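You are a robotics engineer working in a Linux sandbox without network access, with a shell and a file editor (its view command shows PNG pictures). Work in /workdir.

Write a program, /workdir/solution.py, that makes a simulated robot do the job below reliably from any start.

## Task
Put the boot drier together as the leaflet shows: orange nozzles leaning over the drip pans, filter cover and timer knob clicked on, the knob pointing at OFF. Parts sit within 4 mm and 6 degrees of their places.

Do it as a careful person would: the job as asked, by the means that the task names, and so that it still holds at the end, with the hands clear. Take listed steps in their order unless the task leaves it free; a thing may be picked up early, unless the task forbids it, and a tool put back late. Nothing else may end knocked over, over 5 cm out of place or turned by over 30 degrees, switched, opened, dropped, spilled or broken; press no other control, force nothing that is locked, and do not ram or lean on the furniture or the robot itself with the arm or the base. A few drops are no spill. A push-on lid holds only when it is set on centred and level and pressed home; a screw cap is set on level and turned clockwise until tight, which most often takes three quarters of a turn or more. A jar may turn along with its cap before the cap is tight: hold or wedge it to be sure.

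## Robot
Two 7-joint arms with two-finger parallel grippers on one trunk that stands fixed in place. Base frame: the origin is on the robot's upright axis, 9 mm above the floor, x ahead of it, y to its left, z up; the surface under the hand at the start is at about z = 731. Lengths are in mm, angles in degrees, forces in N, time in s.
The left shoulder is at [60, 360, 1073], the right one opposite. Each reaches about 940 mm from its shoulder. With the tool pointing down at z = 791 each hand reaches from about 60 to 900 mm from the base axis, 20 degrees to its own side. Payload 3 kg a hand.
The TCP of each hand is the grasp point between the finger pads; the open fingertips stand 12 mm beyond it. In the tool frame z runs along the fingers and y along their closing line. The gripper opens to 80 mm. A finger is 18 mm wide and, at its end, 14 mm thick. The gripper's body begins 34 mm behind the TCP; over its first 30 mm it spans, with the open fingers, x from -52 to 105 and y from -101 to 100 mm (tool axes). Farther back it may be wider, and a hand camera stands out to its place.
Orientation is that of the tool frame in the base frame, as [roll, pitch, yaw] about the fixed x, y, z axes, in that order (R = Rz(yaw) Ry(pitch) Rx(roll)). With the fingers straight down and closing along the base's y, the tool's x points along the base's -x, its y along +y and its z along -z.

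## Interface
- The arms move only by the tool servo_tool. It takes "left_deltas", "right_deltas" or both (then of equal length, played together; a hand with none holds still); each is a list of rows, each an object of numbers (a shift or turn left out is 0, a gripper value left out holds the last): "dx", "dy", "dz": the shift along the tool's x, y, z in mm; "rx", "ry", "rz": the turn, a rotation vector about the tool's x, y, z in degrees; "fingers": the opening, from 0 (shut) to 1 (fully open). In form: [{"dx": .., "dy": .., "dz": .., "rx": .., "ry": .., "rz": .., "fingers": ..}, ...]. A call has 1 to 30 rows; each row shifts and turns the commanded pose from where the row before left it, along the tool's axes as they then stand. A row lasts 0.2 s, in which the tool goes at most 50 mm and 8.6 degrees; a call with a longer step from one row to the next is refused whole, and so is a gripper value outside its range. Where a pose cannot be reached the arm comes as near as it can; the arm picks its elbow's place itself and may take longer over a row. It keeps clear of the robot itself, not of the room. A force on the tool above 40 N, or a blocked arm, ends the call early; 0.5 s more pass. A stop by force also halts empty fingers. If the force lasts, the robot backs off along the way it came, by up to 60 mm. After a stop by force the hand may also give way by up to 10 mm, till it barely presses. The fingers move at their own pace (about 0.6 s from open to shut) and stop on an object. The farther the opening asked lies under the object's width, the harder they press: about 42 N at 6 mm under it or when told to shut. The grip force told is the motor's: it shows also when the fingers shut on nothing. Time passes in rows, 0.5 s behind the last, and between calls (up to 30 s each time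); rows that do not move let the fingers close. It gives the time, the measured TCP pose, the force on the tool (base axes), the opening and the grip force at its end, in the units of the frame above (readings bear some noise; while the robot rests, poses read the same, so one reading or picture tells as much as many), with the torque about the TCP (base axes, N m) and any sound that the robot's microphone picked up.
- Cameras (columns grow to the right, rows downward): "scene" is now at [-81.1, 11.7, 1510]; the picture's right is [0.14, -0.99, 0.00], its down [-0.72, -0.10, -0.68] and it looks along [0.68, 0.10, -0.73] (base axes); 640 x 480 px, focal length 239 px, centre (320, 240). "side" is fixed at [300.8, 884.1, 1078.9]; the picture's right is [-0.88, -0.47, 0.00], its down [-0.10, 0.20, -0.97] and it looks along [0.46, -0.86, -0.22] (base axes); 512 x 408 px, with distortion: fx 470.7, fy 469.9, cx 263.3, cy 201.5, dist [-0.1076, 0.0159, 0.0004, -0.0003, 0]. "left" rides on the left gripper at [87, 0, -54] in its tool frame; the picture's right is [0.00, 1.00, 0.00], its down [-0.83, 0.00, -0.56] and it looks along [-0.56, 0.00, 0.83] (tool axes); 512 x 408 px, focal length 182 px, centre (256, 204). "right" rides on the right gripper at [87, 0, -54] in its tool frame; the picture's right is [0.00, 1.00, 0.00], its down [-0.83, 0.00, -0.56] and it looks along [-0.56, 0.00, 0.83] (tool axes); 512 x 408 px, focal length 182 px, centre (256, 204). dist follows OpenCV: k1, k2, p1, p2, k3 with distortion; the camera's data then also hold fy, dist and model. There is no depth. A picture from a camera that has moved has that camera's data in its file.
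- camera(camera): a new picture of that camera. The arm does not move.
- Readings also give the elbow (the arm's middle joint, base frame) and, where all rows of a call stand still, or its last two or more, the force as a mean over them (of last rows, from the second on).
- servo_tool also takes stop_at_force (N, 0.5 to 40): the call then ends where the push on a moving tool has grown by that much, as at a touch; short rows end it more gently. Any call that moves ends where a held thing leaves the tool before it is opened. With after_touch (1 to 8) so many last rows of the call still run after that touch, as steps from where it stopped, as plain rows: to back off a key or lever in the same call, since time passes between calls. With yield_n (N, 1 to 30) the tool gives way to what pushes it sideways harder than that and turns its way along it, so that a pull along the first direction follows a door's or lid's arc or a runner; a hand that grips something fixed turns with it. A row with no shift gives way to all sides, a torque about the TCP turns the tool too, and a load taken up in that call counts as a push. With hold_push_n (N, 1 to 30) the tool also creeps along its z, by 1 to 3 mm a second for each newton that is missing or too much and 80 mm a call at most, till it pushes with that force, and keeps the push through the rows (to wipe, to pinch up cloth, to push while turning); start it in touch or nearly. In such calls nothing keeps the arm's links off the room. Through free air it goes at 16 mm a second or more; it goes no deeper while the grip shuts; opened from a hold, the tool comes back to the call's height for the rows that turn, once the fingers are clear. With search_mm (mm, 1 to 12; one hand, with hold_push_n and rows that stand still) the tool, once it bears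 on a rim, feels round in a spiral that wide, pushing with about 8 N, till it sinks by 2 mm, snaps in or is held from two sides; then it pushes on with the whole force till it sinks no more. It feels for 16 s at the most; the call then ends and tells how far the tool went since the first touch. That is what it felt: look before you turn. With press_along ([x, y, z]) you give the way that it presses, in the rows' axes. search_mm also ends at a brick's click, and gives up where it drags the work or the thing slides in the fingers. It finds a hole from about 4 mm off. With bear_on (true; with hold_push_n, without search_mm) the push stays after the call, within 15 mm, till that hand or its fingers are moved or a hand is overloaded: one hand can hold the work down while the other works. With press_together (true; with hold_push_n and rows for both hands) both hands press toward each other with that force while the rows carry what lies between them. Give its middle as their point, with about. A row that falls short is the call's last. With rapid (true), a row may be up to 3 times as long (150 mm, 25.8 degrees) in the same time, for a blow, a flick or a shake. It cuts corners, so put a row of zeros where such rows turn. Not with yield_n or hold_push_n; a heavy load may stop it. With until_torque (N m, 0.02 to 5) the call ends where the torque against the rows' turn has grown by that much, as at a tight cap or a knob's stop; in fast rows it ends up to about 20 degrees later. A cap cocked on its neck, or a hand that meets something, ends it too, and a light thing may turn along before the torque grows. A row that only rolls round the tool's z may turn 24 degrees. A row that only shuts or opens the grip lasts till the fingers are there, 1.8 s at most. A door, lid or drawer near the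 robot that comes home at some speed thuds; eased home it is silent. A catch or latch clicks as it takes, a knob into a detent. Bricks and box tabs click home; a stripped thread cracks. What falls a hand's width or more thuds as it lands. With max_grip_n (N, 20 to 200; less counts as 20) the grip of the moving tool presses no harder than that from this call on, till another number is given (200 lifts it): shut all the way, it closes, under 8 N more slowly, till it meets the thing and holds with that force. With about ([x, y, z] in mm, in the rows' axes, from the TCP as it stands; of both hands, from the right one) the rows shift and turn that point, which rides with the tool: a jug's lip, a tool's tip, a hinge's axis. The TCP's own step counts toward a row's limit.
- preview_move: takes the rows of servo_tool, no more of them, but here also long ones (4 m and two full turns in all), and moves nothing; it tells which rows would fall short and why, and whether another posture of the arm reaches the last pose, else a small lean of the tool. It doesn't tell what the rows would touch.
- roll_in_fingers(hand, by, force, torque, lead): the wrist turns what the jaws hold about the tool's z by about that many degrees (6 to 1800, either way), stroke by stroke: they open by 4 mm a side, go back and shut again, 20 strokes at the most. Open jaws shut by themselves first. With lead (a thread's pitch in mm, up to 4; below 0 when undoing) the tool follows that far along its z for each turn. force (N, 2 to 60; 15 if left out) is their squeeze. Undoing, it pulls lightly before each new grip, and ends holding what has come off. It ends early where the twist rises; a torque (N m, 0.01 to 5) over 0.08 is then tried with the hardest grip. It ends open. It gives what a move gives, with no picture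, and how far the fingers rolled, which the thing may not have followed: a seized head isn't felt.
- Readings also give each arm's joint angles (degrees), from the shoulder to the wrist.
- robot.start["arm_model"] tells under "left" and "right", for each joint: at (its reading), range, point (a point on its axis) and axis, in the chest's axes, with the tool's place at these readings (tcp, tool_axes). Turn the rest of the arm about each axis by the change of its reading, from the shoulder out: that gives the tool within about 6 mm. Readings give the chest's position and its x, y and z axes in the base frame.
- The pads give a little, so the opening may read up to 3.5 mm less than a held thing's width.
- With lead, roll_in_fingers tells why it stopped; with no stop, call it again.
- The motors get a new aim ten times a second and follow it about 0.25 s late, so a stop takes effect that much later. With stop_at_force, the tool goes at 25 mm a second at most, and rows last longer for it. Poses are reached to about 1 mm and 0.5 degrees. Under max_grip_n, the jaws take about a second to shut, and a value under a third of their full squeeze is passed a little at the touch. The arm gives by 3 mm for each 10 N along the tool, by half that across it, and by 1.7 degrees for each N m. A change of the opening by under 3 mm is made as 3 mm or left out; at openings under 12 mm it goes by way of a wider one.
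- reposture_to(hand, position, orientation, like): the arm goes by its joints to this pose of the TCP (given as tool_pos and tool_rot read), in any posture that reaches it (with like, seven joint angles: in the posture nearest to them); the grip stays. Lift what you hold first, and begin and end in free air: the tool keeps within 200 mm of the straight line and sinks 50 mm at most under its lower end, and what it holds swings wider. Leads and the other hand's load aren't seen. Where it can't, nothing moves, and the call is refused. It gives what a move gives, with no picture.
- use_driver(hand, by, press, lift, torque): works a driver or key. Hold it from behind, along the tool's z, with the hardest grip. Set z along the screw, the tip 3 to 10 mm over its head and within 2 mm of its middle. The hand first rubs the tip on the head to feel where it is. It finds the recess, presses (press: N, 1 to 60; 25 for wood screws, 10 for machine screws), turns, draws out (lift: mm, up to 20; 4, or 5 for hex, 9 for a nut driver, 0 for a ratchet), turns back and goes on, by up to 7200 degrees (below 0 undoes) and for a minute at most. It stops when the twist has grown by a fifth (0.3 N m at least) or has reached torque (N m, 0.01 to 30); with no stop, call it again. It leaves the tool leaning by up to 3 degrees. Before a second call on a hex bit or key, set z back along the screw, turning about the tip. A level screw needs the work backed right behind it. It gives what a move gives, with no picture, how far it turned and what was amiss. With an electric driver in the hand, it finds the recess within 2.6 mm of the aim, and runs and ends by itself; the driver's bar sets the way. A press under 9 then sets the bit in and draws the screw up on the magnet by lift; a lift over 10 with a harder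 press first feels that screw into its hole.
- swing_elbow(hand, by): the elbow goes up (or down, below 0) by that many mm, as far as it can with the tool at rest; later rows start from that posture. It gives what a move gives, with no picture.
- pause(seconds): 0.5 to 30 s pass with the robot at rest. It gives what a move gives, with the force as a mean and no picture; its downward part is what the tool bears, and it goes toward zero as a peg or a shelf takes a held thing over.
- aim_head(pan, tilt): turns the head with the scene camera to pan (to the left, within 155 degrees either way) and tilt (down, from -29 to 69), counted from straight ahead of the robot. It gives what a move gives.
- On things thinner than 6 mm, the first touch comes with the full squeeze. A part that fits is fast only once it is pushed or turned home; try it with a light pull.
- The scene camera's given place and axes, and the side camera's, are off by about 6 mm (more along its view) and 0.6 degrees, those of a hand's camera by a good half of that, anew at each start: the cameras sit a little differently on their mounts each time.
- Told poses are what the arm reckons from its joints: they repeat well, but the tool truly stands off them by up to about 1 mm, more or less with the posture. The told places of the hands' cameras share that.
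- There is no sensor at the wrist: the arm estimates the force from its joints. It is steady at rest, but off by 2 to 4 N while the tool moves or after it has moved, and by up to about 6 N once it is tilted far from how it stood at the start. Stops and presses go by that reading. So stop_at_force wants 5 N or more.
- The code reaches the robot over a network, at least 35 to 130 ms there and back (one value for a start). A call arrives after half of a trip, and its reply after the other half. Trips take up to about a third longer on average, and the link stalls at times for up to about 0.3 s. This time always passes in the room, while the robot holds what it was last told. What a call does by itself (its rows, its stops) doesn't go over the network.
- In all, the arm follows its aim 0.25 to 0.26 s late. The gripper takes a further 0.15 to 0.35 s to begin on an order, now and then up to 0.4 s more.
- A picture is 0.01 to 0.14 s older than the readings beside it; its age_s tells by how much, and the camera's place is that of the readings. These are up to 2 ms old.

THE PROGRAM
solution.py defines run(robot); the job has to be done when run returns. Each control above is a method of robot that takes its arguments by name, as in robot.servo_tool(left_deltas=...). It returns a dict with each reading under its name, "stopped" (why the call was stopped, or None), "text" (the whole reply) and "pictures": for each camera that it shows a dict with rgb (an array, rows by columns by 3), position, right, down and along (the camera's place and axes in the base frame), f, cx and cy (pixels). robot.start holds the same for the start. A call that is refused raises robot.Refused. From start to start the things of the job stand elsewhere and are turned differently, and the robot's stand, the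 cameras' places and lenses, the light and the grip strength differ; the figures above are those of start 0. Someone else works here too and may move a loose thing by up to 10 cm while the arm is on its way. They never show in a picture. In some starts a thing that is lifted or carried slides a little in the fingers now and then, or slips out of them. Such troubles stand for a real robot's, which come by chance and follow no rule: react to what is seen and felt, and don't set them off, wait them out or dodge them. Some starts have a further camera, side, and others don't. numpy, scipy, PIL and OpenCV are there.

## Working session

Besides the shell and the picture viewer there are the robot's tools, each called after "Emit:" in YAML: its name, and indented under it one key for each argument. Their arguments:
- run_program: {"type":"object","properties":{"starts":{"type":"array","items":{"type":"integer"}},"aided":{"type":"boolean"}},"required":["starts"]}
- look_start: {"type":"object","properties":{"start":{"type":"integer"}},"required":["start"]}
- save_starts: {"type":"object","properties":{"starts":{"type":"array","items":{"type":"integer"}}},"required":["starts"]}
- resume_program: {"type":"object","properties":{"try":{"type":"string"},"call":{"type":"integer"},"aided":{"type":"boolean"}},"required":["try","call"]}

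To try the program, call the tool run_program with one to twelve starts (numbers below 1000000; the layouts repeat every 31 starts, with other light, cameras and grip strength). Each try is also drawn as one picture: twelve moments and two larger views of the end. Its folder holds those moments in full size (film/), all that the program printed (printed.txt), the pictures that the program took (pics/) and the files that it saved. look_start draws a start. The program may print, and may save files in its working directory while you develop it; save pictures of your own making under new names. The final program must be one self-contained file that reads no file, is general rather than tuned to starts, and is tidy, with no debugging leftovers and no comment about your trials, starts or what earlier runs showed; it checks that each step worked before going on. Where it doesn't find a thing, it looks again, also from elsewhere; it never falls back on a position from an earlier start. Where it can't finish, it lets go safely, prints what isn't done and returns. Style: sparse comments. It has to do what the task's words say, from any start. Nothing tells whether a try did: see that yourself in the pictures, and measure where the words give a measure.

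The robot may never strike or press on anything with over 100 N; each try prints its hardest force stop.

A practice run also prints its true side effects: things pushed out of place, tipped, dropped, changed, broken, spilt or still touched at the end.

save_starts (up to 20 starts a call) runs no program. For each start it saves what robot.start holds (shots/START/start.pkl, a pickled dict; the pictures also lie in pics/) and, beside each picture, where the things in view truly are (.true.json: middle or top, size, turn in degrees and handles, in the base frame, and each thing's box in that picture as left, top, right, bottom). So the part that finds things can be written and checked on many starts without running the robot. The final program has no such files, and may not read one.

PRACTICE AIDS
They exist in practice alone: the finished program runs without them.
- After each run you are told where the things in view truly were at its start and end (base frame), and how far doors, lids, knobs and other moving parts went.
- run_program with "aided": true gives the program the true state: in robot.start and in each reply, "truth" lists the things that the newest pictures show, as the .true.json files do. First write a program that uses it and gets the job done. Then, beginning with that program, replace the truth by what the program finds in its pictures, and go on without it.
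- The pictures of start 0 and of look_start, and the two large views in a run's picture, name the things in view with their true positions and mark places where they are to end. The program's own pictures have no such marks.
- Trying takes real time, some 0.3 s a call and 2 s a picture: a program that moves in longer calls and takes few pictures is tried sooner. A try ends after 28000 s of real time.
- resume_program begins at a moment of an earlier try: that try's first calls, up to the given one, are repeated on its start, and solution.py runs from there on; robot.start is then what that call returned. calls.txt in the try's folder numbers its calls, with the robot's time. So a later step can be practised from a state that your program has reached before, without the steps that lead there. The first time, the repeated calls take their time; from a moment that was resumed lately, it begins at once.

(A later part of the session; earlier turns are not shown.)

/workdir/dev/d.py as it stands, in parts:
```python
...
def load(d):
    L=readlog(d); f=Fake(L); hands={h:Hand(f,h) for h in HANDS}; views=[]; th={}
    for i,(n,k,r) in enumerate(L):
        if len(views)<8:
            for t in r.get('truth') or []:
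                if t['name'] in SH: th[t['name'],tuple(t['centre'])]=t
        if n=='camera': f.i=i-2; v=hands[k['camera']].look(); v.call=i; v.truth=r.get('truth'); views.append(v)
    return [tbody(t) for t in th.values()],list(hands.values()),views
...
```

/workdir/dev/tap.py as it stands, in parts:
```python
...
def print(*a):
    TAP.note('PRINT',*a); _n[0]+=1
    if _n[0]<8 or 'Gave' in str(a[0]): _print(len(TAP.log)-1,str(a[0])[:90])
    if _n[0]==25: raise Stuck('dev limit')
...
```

```bash
cd /workdir && ls && wc -l src/*.py && cat src/70_job.py
```

```text
dev
old
pics
runs
shots
solution.py
src
start0
  193 src/10_geometry.py
   66 src/20_shapes.py
  275 src/30_fit.py
  170 src/35_seek.py
  134 src/40_arm.py
   97 src/45_kinds.py
  266 src/50_bench.py
  192 src/60_plan.py
  189 src/65_planner.py
  323 src/70_job.py
 1905 total
# ---------------------------------------------------------------- doing the job

class Trouble(Exception):
    """A step didn't go as expected; the job takes a new look and goes on."""


class Stuck(Exception):
    """The job can't be finished."""


class Job:
    TOP = 330
    SURVEY = [(580, 400, -20, -20), (600, 110, 0, -20), (840, 190, -165, -20), (800, 400, -90, -10)]

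    def __init__(self, robot):
        self.hands = [Hand(robot, name) for name in HANDS]
        self.hand, self.load = self.hands[0], None
        self.bench = Bench(self.hand.shoulder[2] - 333)
        self.planner = Planner(self.bench, self.hands)

    def work(self):
        bench = self.bench
        for hand in self.hands:
            hand.go(hand.rest)
        bench.survey(self.overview())
        bench.clues.append(bench.unit.centre)
        for _ in range(70):
            try:
                self.let_go()
                self.find_missing()
                if bench.empty:
                    self.carry_out(self.planner.next_move())
                elif self.inspect():
                    return
            except Trouble as trouble:
                print(trouble)
        raise Stuck("too many setbacks")

    def use(self, hand):
        if hand is not self.hand:
            self.travel(self.hand.rest)
            self.hand = hand

    def move(self, *frames, **options):
        """Moves the working hand through free air; False if it falls short. It draws up if it meets something."""
        hand = self.hand
        for way in (frames, frames[-1:]):
            free = self.feel(*way, **options)
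            if free and hand.is_at(frames[-1]):
                return True
            if not free or norm(hand.read("ft_force")) > 12:
                hand.failures.append(frames[-1])
                self.rise()
                raise Trouble("the arm was stopped on its way")
        return False

    def rise(self):
        self.feel(shift(max(self.bench.height + self.TOP - self.hand.frame[2, 3], 0) * Z) @ self.hand.frame, step=10)

    def feel(self, *frames, **options):
        """Moves the working hand; False if it touched something on the way."""
        free = self.hand.go(*frames, **options)
        self.check_hold()
        return free

    def check_hold(self):
        if self.load and (self.hand.opening < 8 or "left the tool" in (self.hand.reply["stopped"] or "")):
            part, self.load = self.load, None
            self.hand.grip(max(self.hand.opening, 24))
            self.bench.lose(part)
            raise Trouble(f"the {part.kind.name} left the fingers")

    def travel(self, goal, opening=None):
        """Goes up, over everything, and down to the goal."""
        hand, bench, load = self.hand, self.bench, self.load
        if hand.wound_up and not load:
            self.rise()
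            hand.unwind()
        others = [body for body in bench.bodies if body is not load]
        lowest = max(hand.frame[2, 3], goal[2, 3], bench.height + (0 if load else 170))
        for level in np.arange(lowest, max(lowest, bench.height + self.TOP) + 1, 12):
            tools = hand.sweep(*[shift((level - frame[2, 3]) * Z) @ frame for frame in (hand.frame, goal)])
            gap = clearances(hand, tools, max(hand.opening, opening or 0), others, bench.height, 30.0).min()
            if load:
                points = spread(tools, apply(load.frame, load.shape.edges[::8, 0])).reshape(-1, 3)
                gap = min(gap, distances(points, others, 30).min(), points[:, 2].min() - bench.height)
            if gap >= 20:
                break
        if level > hand.frame[2, 3] + 3:
            self.move(tools[0], step=30)
        if not self.move(*tools[1:], goal, opening=opening):
            hand.failures.append(goal)
            raise Trouble("the arm fell short")

    def overview(self, swivel=0):
        views = []
        for hand in sorted(self.hands, key=lambda hand: hand is not self.hand):
            self.use(hand)
            for x, y, spin, pitch in self.SURVEY:
                self.travel(pointing((x, y * hand.side, hand.shoulder[2] - 20), (spin + swivel) * hand.side, pitch))
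                views.append(hand.look())
        return views

    def look_round(self, place, count=4):
        """Pictures of a place on the table from all sides that a hand can reach."""
        bench, place = self.bench, np.r_[place[:2], self.bench.height + 30]
        self.use(min(self.hands, key=lambda hand: norm(place - hand.shoulder) - 100 * (hand is self.hand)))
        tools = np.array([pointing(level * Z, spin, pitch) for level in np.linspace(bench.skyline + 40, bench.height + 290, 3)
                          for spin in range(0, 360, 15) for pitch in range(-20, 31, 10)])
        cameras = tools @ CAMERA
        sights = cameras[:, :3, 2] * ((place[2] - cameras[:, 2, 3]) / cameras[:, 2, 2])[:, None]
        tools[:, :3, 3] += place - sights - cameras[:, :3, 3]
        costs = (reach_costs(self.hand, tools) + norm(sights) / 20
                 + ramp(clearances(self.hand, tools, OPEN, bench.bodies, bench.height, 30.0), 15, 30))
        views = []
        while len(views) < count and costs.min() < np.inf:
            best = costs.argmin()
            costs += 40 * np.exp(-(norm(unit(sights) - unit(sights[best])) / 0.5) ** 2)
            self.travel(tools[best], OPEN)
            views.append(self.hand.look())
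        return views

    def follow_clues(self):
        bench = self.bench
        for _ in range(4):
            if (bench.missing or bench.unit_lost) and bench.clues:
                place = bench.clues[0][:2]
                bench.review(self.look_round(place), place - 230, place + 230)
                bench.clues = [clue for clue in bench.clues if norm(clue[:2] - place) > 60]
        bench.clues = []

    def find_missing(self):
        """Looks where the missing things were, then over the whole table, then closely where that shows them."""
        bench = self.bench
        if bench.clues or bench.lacking:
            self.follow_clues()
            for rough in (True, False):
                if bench.missing or bench.unit_lost:
                    found = bench.review(self.overview(0 if rough else 40), *TABLE_SPAN)
                    for part in found if rough else []:
                        bench.lose(part)
                    bench.clues.append(bench.unit.centre)
                    self.follow_clues()
        if bench.lacking:
            raise Stuck(f"can't find the {bench.lacking.name}")

    def observe(self, part, unsure=False):
        """Takes a picture and fits what it shows; True if the part is about where it should be."""
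        hand, bench = self.hand, self.bench
        earlier, view = hand.view, hand.look()
        self.check_hold()
        before = part.frame
        shares = bench.update([view], [part] if unsure else [])
        if self.load in shares and (shares[part] < 0.72 or norm((part.frame - before)[:3, 3]) > 1.2):
            shares[part] = bench.refit_slid(view, part, before, max(shares[part], view.likeness(earlier, part) + 0.1))
        hand.offset = inv(hand.told) @ view.frame
        if part in bench.loose and shares.get(part, 1) > 0.45:
            read_marks([view], part, bench.bodies)
        for other in bench.loose:
            if other is not part and norm(other.centre - view.camera[:3, 3]) < 400 and view.share_of_table(other) > 0.5:
                bench.lose(other)
        return bench.confirms(part, shares.get(part, 1))

    def carry_out(self, move):
        if not move:
            raise Stuck(f"no way to bring the {self.bench.empty[0].kind.name} to its place")
        self.use(move.hand)
        if isinstance(move, Drag):
            self.drag(move)
        elif move.part is self.bench.unit:
            self.take(move)
            self.slide_unit(move)
        else:
            self.take(move)
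            self.lift(move)
            self.set_down(move)

    def drag(self, move):
        hand = self.hand
        self.travel(shift(40 * Z) @ move.tool, 0)
        if not self.feel(shift(-8 * Z) @ move.tool, step=4, stop_at_force=6):
            rows = hand.deltas(hand.path(hand.frame, shift(move.by) @ hand.frame, step=3))
            hand.send(rows, hold_push_n=6, press_along=hand.downward)
        hand.failures.append(move.tool)
        self.bench.lose(move.part)
        self.back_off(0, 40)

    def take(self, carry):
        hand, part = self.hand, carry.part

        def tool(up=0, back=0):
            return shift(up * Z) @ part.world @ carry.grasp @ shift(-back * Z)

        self.travel(tool(50, carry.slide), carry.opening)
        planned = part.world
        if not self.observe(part):
            self.bench.lose(part)
            raise Trouble(f"the {part.kind.name} isn't where it was")
        away, turned = part.kind.miss(part.world, planned)
        if self.bench.clues or away > 6 or turned > 10:
            raise Trouble(f"things have changed round the {part.kind.name}")
        if self.feel(tool(35, carry.slide), tool(0, carry.slide), tool(), step=10, stop_at_force=8) and hand.is_at(tool()):
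            hand.grip(0)
            if abs(hand.opening - carry.width) < 2.5 or (carry.twist and hand.opening > 12):
                return
            hand.grip(carry.opening)
        hand.failures.append(tool())
        self.back_off(carry.slide, 50)
        self.bench.lose(part)
        raise Trouble(f"no proper hold on the {part.kind.name}")

    def back_off(self, back, up):
        out = self.hand.frame @ shift(-back * Z)
        self.move(out, shift(up * Z) @ out, step=10)

    def slide_unit(self, carry):
        base, start = carry.part, self.hand.frame
        self.feel(shift(carry.target.centre - base.centre) @ start, step=4, stop_at_force=28)
        base.frame = shift((self.hand.frame - start)[:3, 3] * (1, 1, 0)) @ base.frame
        self.hand.grip(carry.opening)
        self.back_off(0, 70)
        if not self.observe(base, True):
            self.bench.lose(base)

    def lift(self, carry):
        self.load = part = carry.part
        part.frame, part.parent, part.seat = carry.held, self.hand, None
        self.bench.clicked.discard(part.kind)
        self.back_off(0, 25)
        if abs(self.hand.opening - carry.width) > 3:
            raise Trouble(f"the {part.kind.name} is held across its corners")
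        self.check_load()

    def check_load(self):
        if not self.observe(self.load):
            raise Trouble(f"the {self.load.kind.name} hangs askew")

    def set_down(self, carry):
        hand, bench, part = self.hand, self.bench, self.load
        seating = carry.target in bench.seats
        depth = part.kind.depth if seating else 0

        def tool(up):
            return shift(up * Z) @ bench.aim(carry.target) @ inv(part.frame)

        def height():
            return (hand.frame - tool(0))[2, 3]

        bench.tried.add(carry.target)
        self.travel(tool(depth + 40))
        self.check_load()
        for search in (3, 5, 8):
            self.feel(tool(depth + 9), step=10, stop_at_force=10)
            self.check_load()
            hand.heard = ""
            self.feel(tool(depth + 4), tool(-3), step=3, stop_at_force=7)
            if not seating or self.push_home(part.kind, height, search):
                break
            self.back_off(0, depth + 9 - min(height(), depth))
        else:
            bench.refused_at(carry.target)
            raise Trouble(f"the {part.kind.name} doesn't go in")
        hand.grip(loose_opening(carry.width))
        self.load, part.parent, part.frame = None, None, bench.aim(carry.target)
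        bench.settle(part)
        self.back_off(carry.slide, 50)
        part.loosen()
        if not self.observe(part, seating) or (seating and not bench.settle(part)):
            bench.lose(part)
            raise Trouble(f"the {part.kind.name} doesn't sit as it should")

    def push_home(self, kind, height, search):
        """Feels the held part into its seat and presses it down; True if it got there."""
        hand = self.hand
        if height() > 2.5:
            hand.send([{}] * 3, hold_push_n=9, search_mm=search, press_along=hand.downward)
        for force, slack in ((15, 2), (29, 3.2)):
            if height() < max(kind.depth - 2, 7) and not hand.clicked and (kind.clicks or height() > slack):
                hand.send([{}] * 8, hold_push_n=force, press_along=hand.downward)
        self.check_hold()
        if kind.clicks and hand.clicked:
            self.bench.clicked.add(kind)
        return hand.clicked if kind.clicks else -2.5 < height() < 3.3 + kind.depth / 7

    def let_go(self):
        """Sets whatever is held down gently, in a free place if one can be reached."""
        hand, part = self.hand, self.load
        try:
            for tool in self.planner.unloading(hand, part) if part else []:
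                self.travel(tool)
        except Trouble as trouble:
            print(trouble)
        if self.load:
            self.load = None
            hand.go(shift((self.bench.height + 12 - hand.frame[2, 3]) * Z) @ hand.frame, step=4, stop_at_force=7)
            self.bench.lose(part)
            hand.grip(loose_opening(hand.opening))
            self.back_off(30, 20)

    def inspect(self):
        """Looks the whole drier over; parts that don't sit right count as lost."""
        bench = self.bench
        views = self.look_round(bench.unit.centre)
        shares = bench.update(views, bench.parts)
        for part in bench.parts[:]:
            if not bench.fast(part):
                part.loosen()
                if not (bench.confirms(part, shares.get(part, 1)) and bench.settle(part)):
                    bench.lose(part)
        return not bench.empty


def run(robot):
    job = Job(robot)
    try:
        job.work()
    except (Stuck, Trouble, robot.Refused) as reason:
        print(f"Gave up: {reason}. Not in place:", ", ".join(seat.kind.name for seat in job.bench.empty) or "all parts")
    try:
        job.let_go()
        job.travel(job.hand.rest)
    except (Trouble, robot.Refused) as reason:
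        print(f"The hand isn't parked: {reason}")
```

```bash
cd /workdir && cat src/40_arm.py && cat dev/x_stick.py && cat dev/mk.sh dev/build.sh
```

```text
# ---------------------------------------------------------------- the arms

DOWN = turn(180 * Y)
CAMERA = shift((87, 0, -54)) @ turn(90 * Z) @ turn(-34.22 * X)
OPEN = 80.0
LONGEST, ROLL_MIDDLE, ROLL_HALF = 719, -45, 164


def pointing(at, spin=0.0, pitch=0.0):
    """A tool pose: straight down with the camera toward the robot, then pitched ahead and spun."""
    return shift(at) @ turn(spin * Z) @ turn(-pitch * Y) @ DOWN


class Hand:
    def __init__(self, robot, name):
        self.robot, self.name, self.side = robot, name, 1 if name == "left" else -1
        self.shoulder = np.add(robot.start["chest position"], (60, 360 * self.side, 0))
        self.reply, self.offset, self.heard = robot.start, pose(), ""
        self.mount, self.view, self.failures = Mount(CAMERA), None, []
        self.rest = pointing((520, 750 * self.side, self.shoulder[2]))

    def read(self, what):
        return np.array(self.reply[f"{self.name}_{what}"])

    @property
    def told(self):
        return pose(Rotation.from_euler("xyz", self.read("tool_rot"), degrees=True).as_matrix(), self.read("tool_pos"))

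    @property
    def frame(self):
        return self.told @ self.offset

    @property
    def opening(self):
        return float(self.read("width"))

    @property
    def downward(self):
        return (-self.frame[2, :3]).tolist()

    @property
    def clicked(self):
        return "snap" in self.heard or "click" in self.heard

    @property
    def wound_up(self):
        joints = self.read("joint angles")
        return (abs(joints[:5:2]) > (115, 115, 95)).any() or joints[3] < 15

    def unwind(self):
        """Goes by the joints to a plain posture high over the table."""
        self.reply = self.robot.reposture_to(hand=self.name, position=[650, 330 * self.side, self.shoulder[2] + 30],
                                             orientation=[180, 0, 180], like=[3, 10, 0, 105, 0, 65, 3])

    def posture(self, frames):
        """For many tool poses, elbow up: the wrists, forearms, spans from the shoulder and last joint's angles."""
        along = frames[:, :3, 2]
        flange = frames[:, :3, 3] - 207 * along - self.shoulder
        forearm = unit(flange * (1, 1, 0))
        for _ in range(4):
            out = unit(forearm - along * dot(forearm, along)[:, None])
            wrist = flange - 88 * out
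            span = norm(wrist)
            bend = np.arccos(np.clip((span ** 2 + 392.8 ** 2 - 326.6 ** 2) / (2 * 392.8 * span), -1, 1))
            slope = np.maximum(np.arcsin(wrist[:, 2] / span) - bend - 0.21, -1.0)[:, None]
            forearm = unit(wrist * (1, 1, 0)) * np.cos(slope) + Z * np.sin(slope)
        roll = self.side * np.degrees(np.arctan2(-dot(out, frames[:, :3, 1]), -dot(out, frames[:, :3, 0])))
        return wrist + self.shoulder, forearm, span, wrap(roll - ROLL_MIDDLE) + ROLL_MIDDLE

    def coordinates(self, frame):
        """Place, lean and spin of a pose, the spin counted as the last joint can follow it."""
        lean = unit(np.cross(-Z, frame[:3, 2])) * angle(-Z, frame[:3, 2])
        rough = heading(frame[:3, 3] - self.shoulder) + self.side * self.posture(frame[None])[3][0]
        return np.r_[frame[:3, 3], lean, rough + wrap(heading(-(turn(-lean) @ frame)[:3, 0]) - rough)]

    def path(self, *frames, step=40.0):
        """The poses of the rows that lead from the first frame through the others, slowly where they go down."""
        rows = []
        for start, end in zip(frames, frames[1:]):
            a, b = self.coordinates(start), self.coordinates(end)
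            by = b - a
            count = int(np.ceil(max(norm(by[:3]) / step, -by[2] / 10, (norm(by[3:6]) + abs(by[6])) / 8, 1)))
            rows += [shift(c[:3]) @ turn(c[3:6]) @ turn(c[6] * Z) @ DOWN for c in np.linspace(a, b, count + 1)[1:]]
        return rows

    def sweep(self, start, end):
        """Poses along a level way, bent so that the arm neither folds up nor overstretches."""
        tools = np.array([start] + self.path(start, end, step=28))
        spans = self.posture(tools)[2]
        wanted = spans.clip(min(spans[0], spans[-1], 560), LONGEST - 8)
        for _ in range(3):
            wrists, _, spans, _ = self.posture(tools)
            tools[:, :2, 3] += unit(wrists - self.shoulder)[:, :2] * (wanted - spans)[:, None]
        return tools

    def deltas(self, poses):
        steps = [inv(a) @ b for a, b in zip([self.frame] + poses, poses)]
        return [dict(zip(("dx", "dy", "dz", "rx", "ry", "rz"), np.r_[s[:3, 3], turn_of(s)].tolist())) for s in steps]

    def send(self, rows, **options):
        """Plays the rows; False if something stopped them."""
        for start in range(0, len(rows), 30):
            self.reply = self.robot.servo_tool(**{self.name + "_deltas": rows[start:start + 30]}, **options)
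            self.heard += str(self.reply.get("heard", ""))
            if self.reply["stopped"]:
                return False
        return True

    def go(self, *frames, step=40.0, opening=None, **options):
        rows = self.deltas(self.path(self.frame, *frames, step=step))
        if opening is not None:
            rows[0]["fingers"] = float(opening) / OPEN
        return self.send(rows, **options)

    def is_at(self, frame):
        offset = inv(frame) @ self.frame
        return norm(offset[:3, 3]) < 4 and norm(turn_of(offset)) < 3

    def grip(self, opening):
        """Opens or shuts the fingers, and waits till they have followed."""
        for _ in range(5):
            self.send([{"fingers": float(opening) / OPEN}])
            if self.opening > opening - 4 and (opening or self.read("grasp_force") > 10):
                break

    def look(self):
        self.reply = self.robot.pause(seconds=0.5)
        picture = self.robot.camera(camera=self.name)["pictures"][self.name]
        axes = Rotation.from_matrix(np.c_[picture["right"], picture["down"], picture["along"]]).as_matrix()
        self.offset = inv(self.told) @ pose(axes, picture["position"]) @ inv(CAMERA)
        self.view = View(self, picture)
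        return self.view


def run(robot):
    h=Hand(robot,'left')
    def say(t):
        T=[x for x in h.reply.get('truth') or [] if 'cover' in x['name']][0]
        print(t,h.opening,apply(inv(h.told),np.array(T['centre'])).round(1),h.read('ft_force'),h.reply.get('heard',''),(h.reply['stopped'] or '')[:16])
    h.grip(56); say('open')
    home=h.frame
    for name,m in (('x',shift(6*X)),('-x',shift(-6*X)),('down',shift(4*Z)),('ry',turn(8*Y)),('rz',turn(6*Z)),('-rz',turn(-6*Z)),('rx',turn(5*X)),('-rx',turn(-5*X))):
        h.go(home@m,step=3); say(name); h.go(home,step=3)
        if h.go(home@shift(-3*Y),step=1,stop_at_force=5): say('FREE?'); h.go(shift(20*Z)@h.frame,step=3,stop_at_force=6); say('up'); return
        h.go(home)
#!/bin/bash
cd /workdir; dev/build.sh dev/snap.py dev/tap.py "$@"
#!/bin/bash
# build.sh [extra files...] : core -> dev/core.py ; core+extras -> solution.py
cd /workdir; cat src/[0-9]*.py > dev/core.py
cat dev/core.py "$@" > solution.py
```

```bash
cd /workdir && cat src/45_kinds.py && cat dev/tap.py && cat dev/ex.sh && dev/ex.sh 021_306 62 78 260
```

```text
# ---------------------------------------------------------------- the leaflet's steps

Faces = collections.namedtuple("Faces", "spin width middle half dislike slide tip", defaults=(0, 0, 0))


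def across(width, depth, low, high, dislike=0, spins=2):
    """The pairs of upright faces of a box, between two heights."""
    sizes = [(depth, width), (width, depth)] * 2
    return [Faces(90 * i, gap, (0, 0, (low + high) / 2), (length / 2, (high - low) / 2), dislike)
            for i, (gap, length) in enumerate(sizes[:spins])]


def ends(width, depth, height):
    """The top and bottom of a box."""
    return [Faces(spin, height, (0, 0, height / 2), (width / 2, depth / 2), 3, tip=90) for spin in (0, 180)]


def all_faces(width, depth, height):
    return across(width, depth, 0, height) + ends(width, depth, height)


class Kind:
    """A sort of part: its seats and how deep it goes in there, the faces to hold it by, and those it may lie on.
    Twins are the turns that leave it the same, doubts the spins that pictures may mistake for each other."""

    def __init__(self, name, shape, places, depth, faces, sides, spins=2, flips=1, doubts=(0,), clicks=False,
                 base=None, bed=0, pattern=0):
        self.name, self.shape, self.depth, self.doubts, self.clicks, self.base = name, shape, depth, doubts, clicks, base
        self.seats = [shift((*at, DECK + (base.high[2] - depth if base else bed))) for at in places]
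        self.twins = np.array([turn(360 / spins * i * Z) @ turn(180 * k * X, shape.centre)
                               for k in range(flips) for i in range(spins)])
        self.stances = [self.resting_on(unit(np.array(down, float))) for down in (-Z, *sides)]
        self.flat, self.pattern = shape.high[2] < 30, pattern
        holds = [hold for pair in faces for hold in self.holds(pair)]
        self.grasps, self.widths, self.slides, self.dislikes = map(np.array, zip(*holds))

    def resting_on(self, down):
        frame = turn(unit(np.cross(down, -Z) + 1e-6 * X) * angle(down, -Z))
        return shift(-apply(frame, self.shape.centre) * (1, 1, 0) - apply(frame, self.shape.corners).min(0) * Z) @ frame

    def holds(self, faces):
        for pitch in range(-105, 106, 15) if self.shape in (GLOVE_DUCT, BOOT_DUCT, UNIT) else range(-180, 180, 15):
            outward = abs(np.array([np.sin(np.radians(pitch)), np.cos(np.radians(pitch))]))
            border = 1 / max(outward / faces.half)
            grasp = turn(faces.tip * X, faces.middle) @ pointing(faces.middle, faces.spin, pitch)
            for beyond in (5.5, *range(3, -int(min(border + 4, 16)), -3)):
                shallow = (beyond + 9) ** 2 / 30 + (0 if self.flat else 2 * max(beyond + 3, 0))
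                yield grasp @ shift(-(border + beyond) * Z), faces.width, faces.slide, faces.dislike + shallow

    def miss(self, frame, seat):
        """How far a pose is from a seat: in mm at its middle, and in degrees."""
        offset = inv(seat) @ frame
        turned = norm(Rotation.from_matrix((offset @ self.twins)[:, :3, :3]).as_rotvec(degrees=True)).min()
        if self.shape is CEDAR:
            turned = np.degrees(np.arccos(min(abs(offset[2, 2]), 1)))
        return norm(apply(offset, self.shape.centre) - self.shape.centre), turned


KINDS = [
    Kind("air filter", FILTER, [FILTER_BED], 8, all_faces(50, 30, 22), (X, Y, Z), bed=2, pattern=22),
    Kind("filter cover", COVER, [FILTER_BED], 22, all_faces(64, 44, 28), (X, Y, Z), clicks=True, pattern=38),
    Kind("timer knob", KNOB, [SPINDLE], 10,
         [Faces(spin, 30, (0, 0, 10), (14, 10), abs(spin % 180 - 90) / 25) for spin in range(0, 360, 15)]
         + ends(24, 24, 20), (X, Z), spins=1, clicks=True, pattern=45),
    Kind("cedar block", CEDAR, [CEDAR_CUP], 10, [Faces(0, 26, (0, 0, 13), (12, 13))] + ends(21, 21, 26)[:1], (X,),
         spins=24, flips=2),
    Kind("drip pan", PAN, PAN_BEDS, 5, all_faces(54, 64, 18), (X, Y, Z), doubts=(0, 90), pattern=18),
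    Kind("glove duct", GLOVE_DUCT, GLOVE_PORTS, 16, across(30, 26, 29, 55) + ends(30, 26, 55)[:1], (X, Y), flips=2,
         doubts=(0, 45, 90, 135)),
    Kind("glove paddle", PADDLE, GLOVE_PORTS, 16,
         [Faces(0, 16.6, (0, 0, 70), (20, 16)), Faces(90, 48, (0, 0, 66), (8, 12), 1), Faces(90, 30, (0, 0, 17), (13, 5), 6)],
         ((0, 1, 0.07), (0.96, 0, -0.27), (1, 0, 0.06)), base=GLOVE_DUCT),
    Kind("boot duct", BOOT_DUCT, BOOT_PORTS, 18, across(34, 44, 65, 95) + across(34, 44, 37, 58, 3), (X, Y), flips=2,
         doubts=(0, 45, 90, 135)),
    Kind("boot nozzle", NOZZLE, BOOT_PORTS, 18,
         [Faces(spin, 31, (0, -22, 67), (13, 13)) for spin in (90, 270)]
         + [Faces(spin, 34, (0, 0, 32), (22, 12), 3) for spin in (90, 270)]
         + [Faces(spin, 44, (0, 0, 28), (17, 11), 6, 40) for spin in (0, 180)],
         ((1, 0, 0.04), (-1, 0, 0.04), (0, -0.94, -0.33), (0, 0.73, 0.69)), spins=1, doubts=(0, -20, 20), base=BOOT_DUCT)]
BASE = Kind("drier unit", UNIT, [], 0, [faces._replace(middle=(*port, DECK + 7.5)) for port in GLOVE_PORTS
                                        for faces in across(23.7, 19.7, 0, 15, spins=4)], (), spins=1)


class Part(Body):
    def __init__(self, kind, frame, parent=None):
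        super().__init__(kind.shape, frame, parent)
        self.kind, self.seat, self.right_way_up = kind, None, 0

    def loosen(self):
        self.attach(None)
        self.seat = None

    @property
    def upright(self):
        return (self.world @ self.kind.twins)[:, 2, 2].max() > 0.99



import pickle as _pickle, time as _time, traceback as _tb
class Tap:
    """dev only: records every call"""
    def __init__(s, robot):
        s.r=robot; s.start=robot.start; s.Refused=robot.Refused; s.log=[]; s.add('start',{},robot.start); s.truth=robot.start.get('truth'); s.f=open('log.txt','w'); s.states={}
    def add(s,n,k,r):
        r=dict(r); r['pictures']={c:dict(p,rgb=cv2.imencode('.png',p['rgb'])[1]) for c,p in r.get('pictures',{}).items()}; s.log.append((n,k,r))
    def __getattr__(s, name):
        def call(**kw):
            r=getattr(s.r,name)(**kw); s.add(name,kw,r)
            if r.get('truth'): s.truth=r['truth']
            if r.get('heard') or (r['stopped'] and 'as much as was asked' not in r['stopped']): s.note('   !',r.get('heard',''),(r['stopped'] or '')[15:90],*[r[k] for k in r if 'first touch' in k])
            return r
        return call
    def note(s,*a): _print(len(s.log)-1,*a,file=s.f,flush=True)
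    def save(s): _pickle.dump(s.log,open('log.pkl','wb')); _pickle.dump(s.states,open('states.pkl','wb'))
_print=print; TAP=None; JOB=None
_n=[0]
def print(*a):
    TAP.note('PRINT',*a); _n[0]+=1
    if _n[0]<8 or 'Gave' in str(a[0]): _print(len(TAP.log)-1,str(a[0])[:90])
    if _n[0]==25: raise Stuck('dev limit')
def _wrap(cls,name,before=None,after=None):
    f=getattr(cls,name)
    def g(*a,**k):
        b=before(*a,**k) if before else None
        r=f(*a,**k)
        if after: after(r,b,*a,**k)
        return r
    setattr(cls,name,g)
AB={'air filter':'fi','filter cover':'co','timer knob':'kn','cedar block':'ce','drip pan':'pa','glove duct':'gd','glove paddle':'gp','boot duct':'bd','boot nozzle':'no','drier unit':'U'}
def _lean(f): return round(angle(-Z,f[:3,2]))
_wrap(Job,'carry_out',lambda j,c: TAP.note('DRAG',c.part.kind.name,c.part.centre.round(),c.by.round()) if isinstance(c,Drag) else c and TAP.note('CARRY',c.part.kind.name,c.hand.name,'cost %.0f'%c.cost,'w',c.width,c.opening,'at',c.part.centre.round(),'lean',_lean(c.part.world@c.grasp),_lean(c.target.world@inv(c.held)),'seat' if c.target in j.bench.seats else c.target.centre.round(),inv(c.held)[:3,3].round(1)))
def _upd(r,b,B,views,*a,**k):
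    held=[p for p in B.parts if p.parent and not p.seat]
    TAP.note('   see',*[(v.frame-f)[:3,3].round(1) for v,f in zip(views[:1],b[0])],' '.join('%s%d'%(AB[p.kind.name],100*s) for p,s in r.items()),*[('held',(p.frame-b[1][p])[:3,3].round(1).tolist(),turn_of(p.frame@inv(b[1][p])).round(1).tolist()) for p in held])
_wrap(Bench,'update',lambda B,views,*a,**k:([v.frame for v in views],{p:p.frame for p in B.parts}),_upd)
_wrap(Job,'push_home',lambda j,k,h,s:h(),lambda r,b,j,k,h,s:TAP.note('   push %.1f -> %.1f'%(b,h()),r,j.hand.read('ft_force')))
_wrap(Hand,'grip',None,lambda r,b,h,o,**k: o==0 and TAP.note('   grip',h.opening,h.read('grasp_force'),h.read('ft_force')))
_wrap(Bench,'settle',lambda B,p:min([p.kind.miss(p.world,s.world) for s in B.seats if s.kind is p.kind]),lambda r,b,B,p:b[0]<20 and TAP.note('   settle',AB[p.kind.name],'%.1f %.1f'%b,bool(r)))
_wrap(Bench,'seek',lambda B,*a,**k:(B.parts[:],_time.time()),lambda r,b,B,*a,**k:k.get('fallen') and TAP.note('   FOUND',[(AB[p.kind.name],p.centre.round().tolist(),p.world[2,:3].round(2).tolist(),min([(round(norm(t['centre']-p.centre)),t['tilt']) for t in TAP.truth or [] if t['name']==p.kind.name],default=0)) for p in B.parts if p not in b[0]],'missing',[AB[k.name] for k in B.missing],'%.1fs'%(_time.time()-b[1])))
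_wrap(Bench,'refit_slid',None,lambda r,b,B,v,p,f,s:TAP.note('   SLID? %.2f -> %.2f'%(s,r),(p.frame@inv(f))[:3,3].round(1),turn_of(p.frame@inv(f)).round(1)))
def _st(tag): return lambda j,*a,**k:TAP.states.__setitem__((len(TAP.log)-1,tag),snapshot(j))
_wrap(Job,'observe',_st('pre'),lambda r,b,j,*a,**k:_st('post')(j))
_wrap(Job,'find_missing',_st('loop'),lambda r,b,j,*a,**k:_st('found')(j))
_sr=set_right_way_up
def set_right_way_up(views,p,sc):
    f=p.frame; e=p.right_way_up; _sr(views,p,sc); e<np.inf and TAP.note('   WAYUP',AB[p.kind.name],p.frame is not f,p.world[2,2].round(2),round(e),round(p.right_way_up),[t['tilt'] for t in TAP.truth or [] if t['name']==p.kind.name and norm(t['centre']-p.centre)<20])
_fm=find_mark
def find_mark(views,knob,scene):
    f=knob.frame; r=_fm(views,knob,scene); TAP.note('   mark %.2f %.1f'%(r,turn_of(inv(f)@knob.frame)[2]),'yaw %.1f'%heading(knob.world[:3,0]),[t['yaw'] for t in TAP.truth or [] if t['name']=='timer knob']); return r
_run=run
def run(robot):
    global TAP
    TAP=Tap(robot); np.set_printoptions(suppress=True,linewidth=200)
    try: _run(TAP)
    except Exception: TAP.note(_tb.format_exc()); _print(_tb.format_exc()[-600:])
    finally: TAP.save()
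#!/bin/bash
r=${1%_*}; s=${1#*_}; awk -v a=$2 -v b=$3 '$1>=a && $1<=b' /workdir/runs/${r}_start$s/log.txt | cut -c1-${4:-170}; echo
64    see [0.5 0.8 0.3] bd88 co79 ('held', [0.2, 0.2, 0.0], [-0.0, 0.0, -0.0])
68    see [-0.   0.8  0.3] U92 gd95 pa97 fi88 gp94 co79 ('held', [0.0, -0.0, 0.0], [0.1, 0.0, -0.1])
71    see [-0.   0.9  0.4] U91 pa92 gp95 co81 ('held', [-0.0, -0.0, -0.0], [0.0, -0.0, 0.0])
73    ! snap 
73    push 1.8 -> 0.6 True [-11.9   5.2  22.4]
74    settle co 0.0 0.0 True
75    ! pop 
78    see [-0.6  0.9  0.5] U82 gd98 gp94 co23 bd72 no54
78 PRINT the filter cover doesn't sit as it should
```

```bash
cd /workdir && cat src/60_plan.py
```

```text
# ---------------------------------------------------------------- choosing grasps and ways

ROOMY = 14.0
CARRY_COST, AWKWARD = 15.0, 28.0
MIDDLE = np.array([550, 0, 750])


def shell(xs, ys, zs, spacing):
    """Points on the faces of a box."""
    points = block(*[np.linspace(a, b, int(np.ceil((b - a) / spacing)) + 1) for a, b in (xs, ys, zs)])
    return points[((points == points.min(0)) | (points == points.max(0))).any(1)]


def finger_points():
    points = shell((-9, 9), (0, 14), (-34, 12), 5)
    up = np.clip((-5 - points[:, 2]) / 15, 0, 1)
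    return points * np.c_[1 + 0.17 * up, 1 + 0.86 * up, np.ones(len(up))]


def gripper_points():
    palm = shell((-20, 20), (-102, 102), (-104, -34), 10)
    palm[:, 0] *= 1 + (-34 - palm[:, 2]) / 110
    return np.vstack([palm[palm[:, 2] > -100], shell((-53, -20), (-16, 16), (-80, -42), 9),
                      shell((76, 112), (-14, 14), (-84, -46), 9), np.linspace((30, 0, -85), (80, 0, -66), 7)])


FINGER_POINTS, GRIPPER_POINTS = finger_points(), gripper_points()
GRIPPER_CORNERS = np.array([(-9, 0, 12), (9, 0, 12), (-55, 0, -40), (114, 0, -44)])
WRIST_BALLS = np.array([(0, 0, -z) for z in range(125, 250, 25)] + [(0, y, -130) for y in (-55, 55)])


def clearances(hand, tools, openings, bodies, floor, enough=ROOMY):
    """For each tool pose, the least gap between arm and things. Gaps at the fingers, well known, count double."""
    wrist, forearm, _, _ = hand.posture(tools)
    aside = unit(np.cross(forearm, tools[:, :3, 2]))
    arm = np.stack([wrist - back * forearm + by * aside for back in range(0, 300, 60) for by in (-70, 0, 70)], 1)
    finger = FINGER_POINTS + (np.zeros(len(tools)) + openings)[:, None, None] / 2 * Y
    gaps = np.full(len(tools), enough)
    for points, radius, scale in [(spread(tools, np.hstack([finger, finger * (1, -1, 1)])), 0, 2),
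                                  (spread(tools, GRIPPER_POINTS), 2, 1), (spread(tools, WRIST_BALLS), 50, 1),
                                  (arm, 62, 1)]:
        away = distances(points.reshape(-1, 3), bodies, radius + enough).reshape(points.shape[:2])
        gaps = np.minimum(gaps, scale * (np.minimum(away, points[..., 2] - floor).min(1) - radius))
    return gaps


def ramp(value, bad, good):
    return np.where(value < bad, np.inf, 10 * np.clip((good - value) / (good - bad), 0, 1) ** 2)


def reach_costs(hand, tools):
    """How awkward each tool pose is for the arm; infinite where it can't be had."""
    lean = np.degrees(np.arccos(np.clip(-tools[:, 2, 2], -1, 1)))
    costs, able = np.full(len(tools), np.inf), lean < 66
    tools = tools[able]
    _, forearm, span, roll = hand.posture(tools)
    spare = LONGEST - np.maximum(span, hand.posture(shift(60 * Z) @ tools)[2] - 3)
    wrist_bend = dot(tools[:, :3, 2], np.cross(unit(np.cross(Z, forearm)), forearm))
    costs[able] = (ramp(spare, 4, 35) + ramp(span, 270, 380) + ramp(wrist_bend, 0.25, 0.55) + (lean[able] / 20) ** 2
                   + ramp(ROLL_HALF - abs(roll - ROLL_MIDDLE), 10, 30) + ramp(hand.side * tools[:, 1, 3], -300, 50) / 2)
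    for failed in hand.failures:
        apart = abs(tools - failed)
        costs[able] += 8 * ((norm(apart[:, :2, 3]) < 30) & (apart[:, :3, :3].max((1, 2)) < 0.35))
    return costs


def loose_opening(width, twist=0):
    return np.minimum(width + 12 + abs(twist) / 2, OPEN)


@functools.cache
def fitting_grasps(kind):
    """Which of a kind's grasps keep the gripper, but for its pads, off the part itself."""
    palm = GRIPPER_POINTS[norm(GRIPPER_POINTS) < 80] + 3 * Z

    def gap(grasp, opening):
        finger = FINGER_POINTS + opening / 2 * Y
        points = apply(grasp, np.vstack([finger, finger * (1, -1, 1), palm]))
        return min(solid.outer.distance(points).min() for solid in kind.shape.solids[:3])

    return np.array([gap(grasp, loose_opening(width)) > 1 and gap(grasp, width) > -1.2
                     for grasp, width in zip(kind.grasps, kind.widths)])


@functools.cache
def straightening_grasps(kind, twist):
    """Which grasps, come down askew by the twist, still get both pads on their faces and so turn the part straight."""
    pad = block(range(-9, 10, 2), [0], np.linspace(-5, 12, 10))

    def bears(grasp, aside):
        points = apply(grasp, pad) + aside * np.cross(grasp[:3, 1], Z)
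        return min(solid.outer.distance(points).min() for solid in kind.shape.solids) < -1

    asides = kind.widths / 2 * np.tan(np.radians(abs(twist))) + 6
    return np.array([not twist or (bears(grasp, aside) and bears(grasp, -aside)) for grasp, aside in zip(kind.grasps, asides)])


class Stop:
    """A pose at which a part may be taken up or set down, with the cost of each hand's each grasp there.
    The gaps to other things are worked out only for the grasps that are asked about."""

    def __init__(self, hands, place, bodies, floor, twists=(0,)):
        self.hands, self.place, self.bodies, self.floor, kind = hands, place, bodies, floor, place.kind
        self.twists, self.twins = (np.array(a) for a in zip(*itertools.product(twists, kind.twins)))
        ways, grasps = np.indices((len(self.twins), len(kind.grasps))).reshape(2, -1)
        tools = self.tools(ways, grasps)
        sight = unit((tools @ CAMERA)[:, :3, 3] - place.centre)
        lowest = spread(tools, GRIPPER_CORNERS)[..., 2].min(1) - floor
        costs = kind.dislikes[grasps] + ramp(norm(sight[:, :2]), -0.5, 0.6) + abs(self.twists[ways]) * 0.8
        holding = np.concatenate([fitting_grasps(kind) & straightening_grasps(kind, twist) for twist in self.twists])
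        costs[(lowest < 1) | ~holding] = np.inf
        able = np.isfinite(costs)
        self.costs = np.tile(costs, (len(hands), 1))
        self.costs[:, able] += [reach_costs(hand, tools[able]) for hand in hands]
        self.costs = self.costs.reshape(len(hands), len(self.twins), -1)
        self.best = self.costs.min(1).ravel()
        self.checked = ~np.isfinite(self.best)

    def tools(self, ways, grasps):
        tools = self.place.world @ self.twins[ways] @ self.place.kind.grasps[grasps]
        if self.twists.any():
            tips = tools @ shift(12 * Z)
            tips[:, :3, :3] = Rotation.from_rotvec(np.outer(self.twists[ways], Z), degrees=True).as_matrix() @ tips[:, :3, :3]
            return tips @ shift(-12 * Z)
        return tools

    def check(self, holds):
        kind, holds = self.place.kind, holds[~self.checked[holds]]
        asked = np.isin(np.arange(len(self.best)), holds).reshape(len(self.hands), 1, -1) & np.isfinite(self.costs)
        for hand, costs, which in zip(self.hands, self.costs, asked):
            ways, grasps = np.nonzero(which)
            if len(ways):
                tools, openings = self.tools(ways, grasps), loose_opening(kind.widths[grasps], self.twists[ways])
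                entries = tools.copy()
                entries[:, :3, 3] -= tools[:, :3, 2] * kind.slides[grasps, None]
                gaps = clearances(hand, entries, openings, self.bodies + [self.place], self.floor)
                if kind.slides[grasps].any():
                    gaps = np.minimum(gaps, clearances(hand, tools, openings, self.bodies, self.floor))
                if self.place.parent:
                    gaps = np.minimum(gaps, 2 * clearances(hand, tools, kind.widths[grasps], self.bodies, self.floor))
                costs[which] += ramp(gaps, 2, ROOMY)
        self.best, self.checked[holds] = self.costs.min(1).ravel(), True

    def least(self):
        while not self.checked[self.best.argmin()]:
            self.check(np.argsort(np.where(self.checked, np.inf, self.best))[:30])
        return self.best.min()


class Carry:
    """One hand takes a part up by one grasp and sets it down at a target."""

    def __init__(self, source, hold, target, cost):
        self.part, self.target, self.cost, kind = source.place, target.place, cost, source.place.kind
        index, grasp = divmod(hold, len(kind.grasps))
        way = source.costs[index, :, grasp].argmin()
        self.hand, self.width, self.slide = source.hands[index], kind.widths[grasp], kind.slides[grasp]
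        self.twist = source.twists[way]
        self.opening = loose_opening(self.width, self.twist)
        self.grasp = inv(self.part.world) @ source.tools([way], [grasp])[0]
        self.held = inv(target.twins[target.costs[index, :, grasp].argmin()] @ kind.grasps[grasp])


Drag = collections.namedtuple("Drag", "part hand tool by")


def first_carry(start, between, goals):
    """The first carry of the cheapest chain of carries from the start to a goal, or None."""
    stops = [start] + between + goals
    while True:
        costs = np.array([stop.best for stop in stops])
        togo = np.r_[np.full(1 + len(between), np.inf), np.zeros(len(goals))]
        for _ in range(4 if between else 1):
            onward = costs + togo[:, None]
            total = costs + onward.min(0) + CARRY_COST
            togo = np.minimum(togo, total.min(1))
        if togo[0] == np.inf:
            return None
        at, chain = 0, []
        while togo[at] > 0:
            hold = total[at].argmin()
            source, at = stops[at], onward[:, hold].argmin()
            chain.append((source, hold, stops[at]))
        unsure = [(one, other) for one, hold, other in chain if not (one.checked[hold] and other.checked[hold])]
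        if not unsure:
            return Carry(*chain[0], togo[0])
        for one, other in unsure:
            holds = np.argsort(np.where(one.checked & other.checked, np.inf, one.best + other.best))[:30]
            one.check(holds)
            other.check(holds)
```

```bash
cd /workdir && cat src/20_shapes.py | sed -n 1,66p | grep -n "COVER\|PAN\b\|KNOB\|FILTER" ; python3 - <<'E'
import pickle,numpy as np
L=pickle.load(open('runs/021_start306/log.pkl','rb'))
for i in range(58,78):
    n,k,r=L[i]
    if 'left_width' in r: print(i,n,r['left_width'],r['left_grasp_force'],r['left_ft_force'],r['left_tool_pos'],r['left_tool_rot'],{a:b for a,b in k.items() if 'deltas' not in a and a!='press_along'})
E
```

```text
7:FILTER_BED, CEDAR_CUP, SPINDLE = (-30, -42), (0, 8), (40, -46)
28:     sleeve(oblong(57.6, 37.7, 4, FILTER_BED), oblong(49.3, 29.7, 0, FILTER_BED), DECK, DECK + 10.2),
34:FILTER = Shape([Solid(WHITE, prism(oblong(50, 30), 0, 22))] + stripes(VAGUE, (5, 28), [(-22.5, 0), (22.5, 0)], 22))
35:COVER = Shape([sleeve(oblong(64, 44, 4.3), oblong(59, 39), 0, 26), Solid(DARK, prism(oblong(64, 44), 26, 28))]
37:KNOB = Shape([Solid(ORANGE, prism(disc(30), 0, 20), bevel=0.5)])
39:PAN = Shape([Solid(DARK, prism(oblong(54, 64, 5.1), 0, 18))])
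62:    UNIT: {GREY: 1, DARK: 0.6}, LEAFLET: {GREY: 1, DARK: 0.5}, FILTER: {GREY: 1, DARK: 0.2},
63:    COVER: {DARK: 1, GREY: 0.8}, KNOB: {ORANGE: 1, BROWN: 0.3}, NOZZLE: {ORANGE: 1, BROWN: 0.3},
58 pause 55.9 0.0 [0.7, -1.3, -0.9] [464.1, 170.0, 812.9] [180.0, 0.2, 93.9] {'seconds': 0.5}
60 servo_tool 55.9 0.1 [1.4, -0.2, -0.4] [464.0, 171.3, 762.3] [-180.0, -0.3, 93.9] {'stop_at_force': 8}
61 servo_tool 43.7 33.8 [1.6, -0.3, -0.2] [464.0, 171.3, 762.3] [-180.0, -0.3, 93.9] {}
62 servo_tool 43.7 34.1 [2.7, 0.2, -0.2] [463.4, 171.1, 787.8] [-180.0, -0.3, 94.0] {}
63 pause 43.7 33.9 [2.8, 0.4, -0.3] [463.3, 171.0, 787.5] [-180.0, -0.3, 93.9] {'seconds': 0.5}
65 servo_tool 43.7 33.9 [1.7, -1.2, -0.8] [463.1, 171.1, 876.3] [-179.9, -0.3, 93.9] {}
66 servo_tool 43.7 34.3 [1.5, -0.4, -0.8] [665.3, 143.9, 878.0] [179.4, -0.2, 84.5] {}
67 pause 43.7 34.1 [1.5, -0.3, -0.9] [665.2, 143.9, 877.9] [179.4, -0.2, 84.5] {'seconds': 0.5}
69 servo_tool 43.7 33.5 [1.0, -0.9, -0.4] [665.4, 144.1, 846.1] [179.9, 0.0, 84.5] {'stop_at_force': 10}
70 pause 43.7 33.7 [1.0, -0.8, -0.5] [665.6, 144.3, 846.1] [179.9, 0.0, 84.5] {'seconds': 0.5}
72 servo_tool 43.7 34.1 [1.1, -0.8, 1.1] [666.0, 144.8, 816.5] [179.9, -0.1, 84.5] {'stop_at_force': 7}
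73 servo_tool 43.7 33.6 [-11.9, 5.2, 22.4] [665.8, 144.7, 815.3] [179.7, -0.4, 84.8] {'hold_push_n': 15}
74 servo_tool 54.0 0.0 [-9.0, 0.3, 1.8] [662.5, 145.0, 815.2] [179.6, -0.3, 84.6] {}
75 servo_tool 55.7 0.0 [2.7, -1.8, -0.5] [666.4, 145.2, 858.8] [-179.9, -0.1, 84.6] {}
76 servo_tool 55.7 0.1 [1.5, -1.3, -2.0] [662.8, 144.3, 864.9] [179.6, -0.3, 84.6] {}
77 pause 55.7 0.0 [2.0, -1.6, -1.8] [662.8, 144.3, 864.8] [179.6, -0.3, 84.6] {'seconds': 0.5}
```

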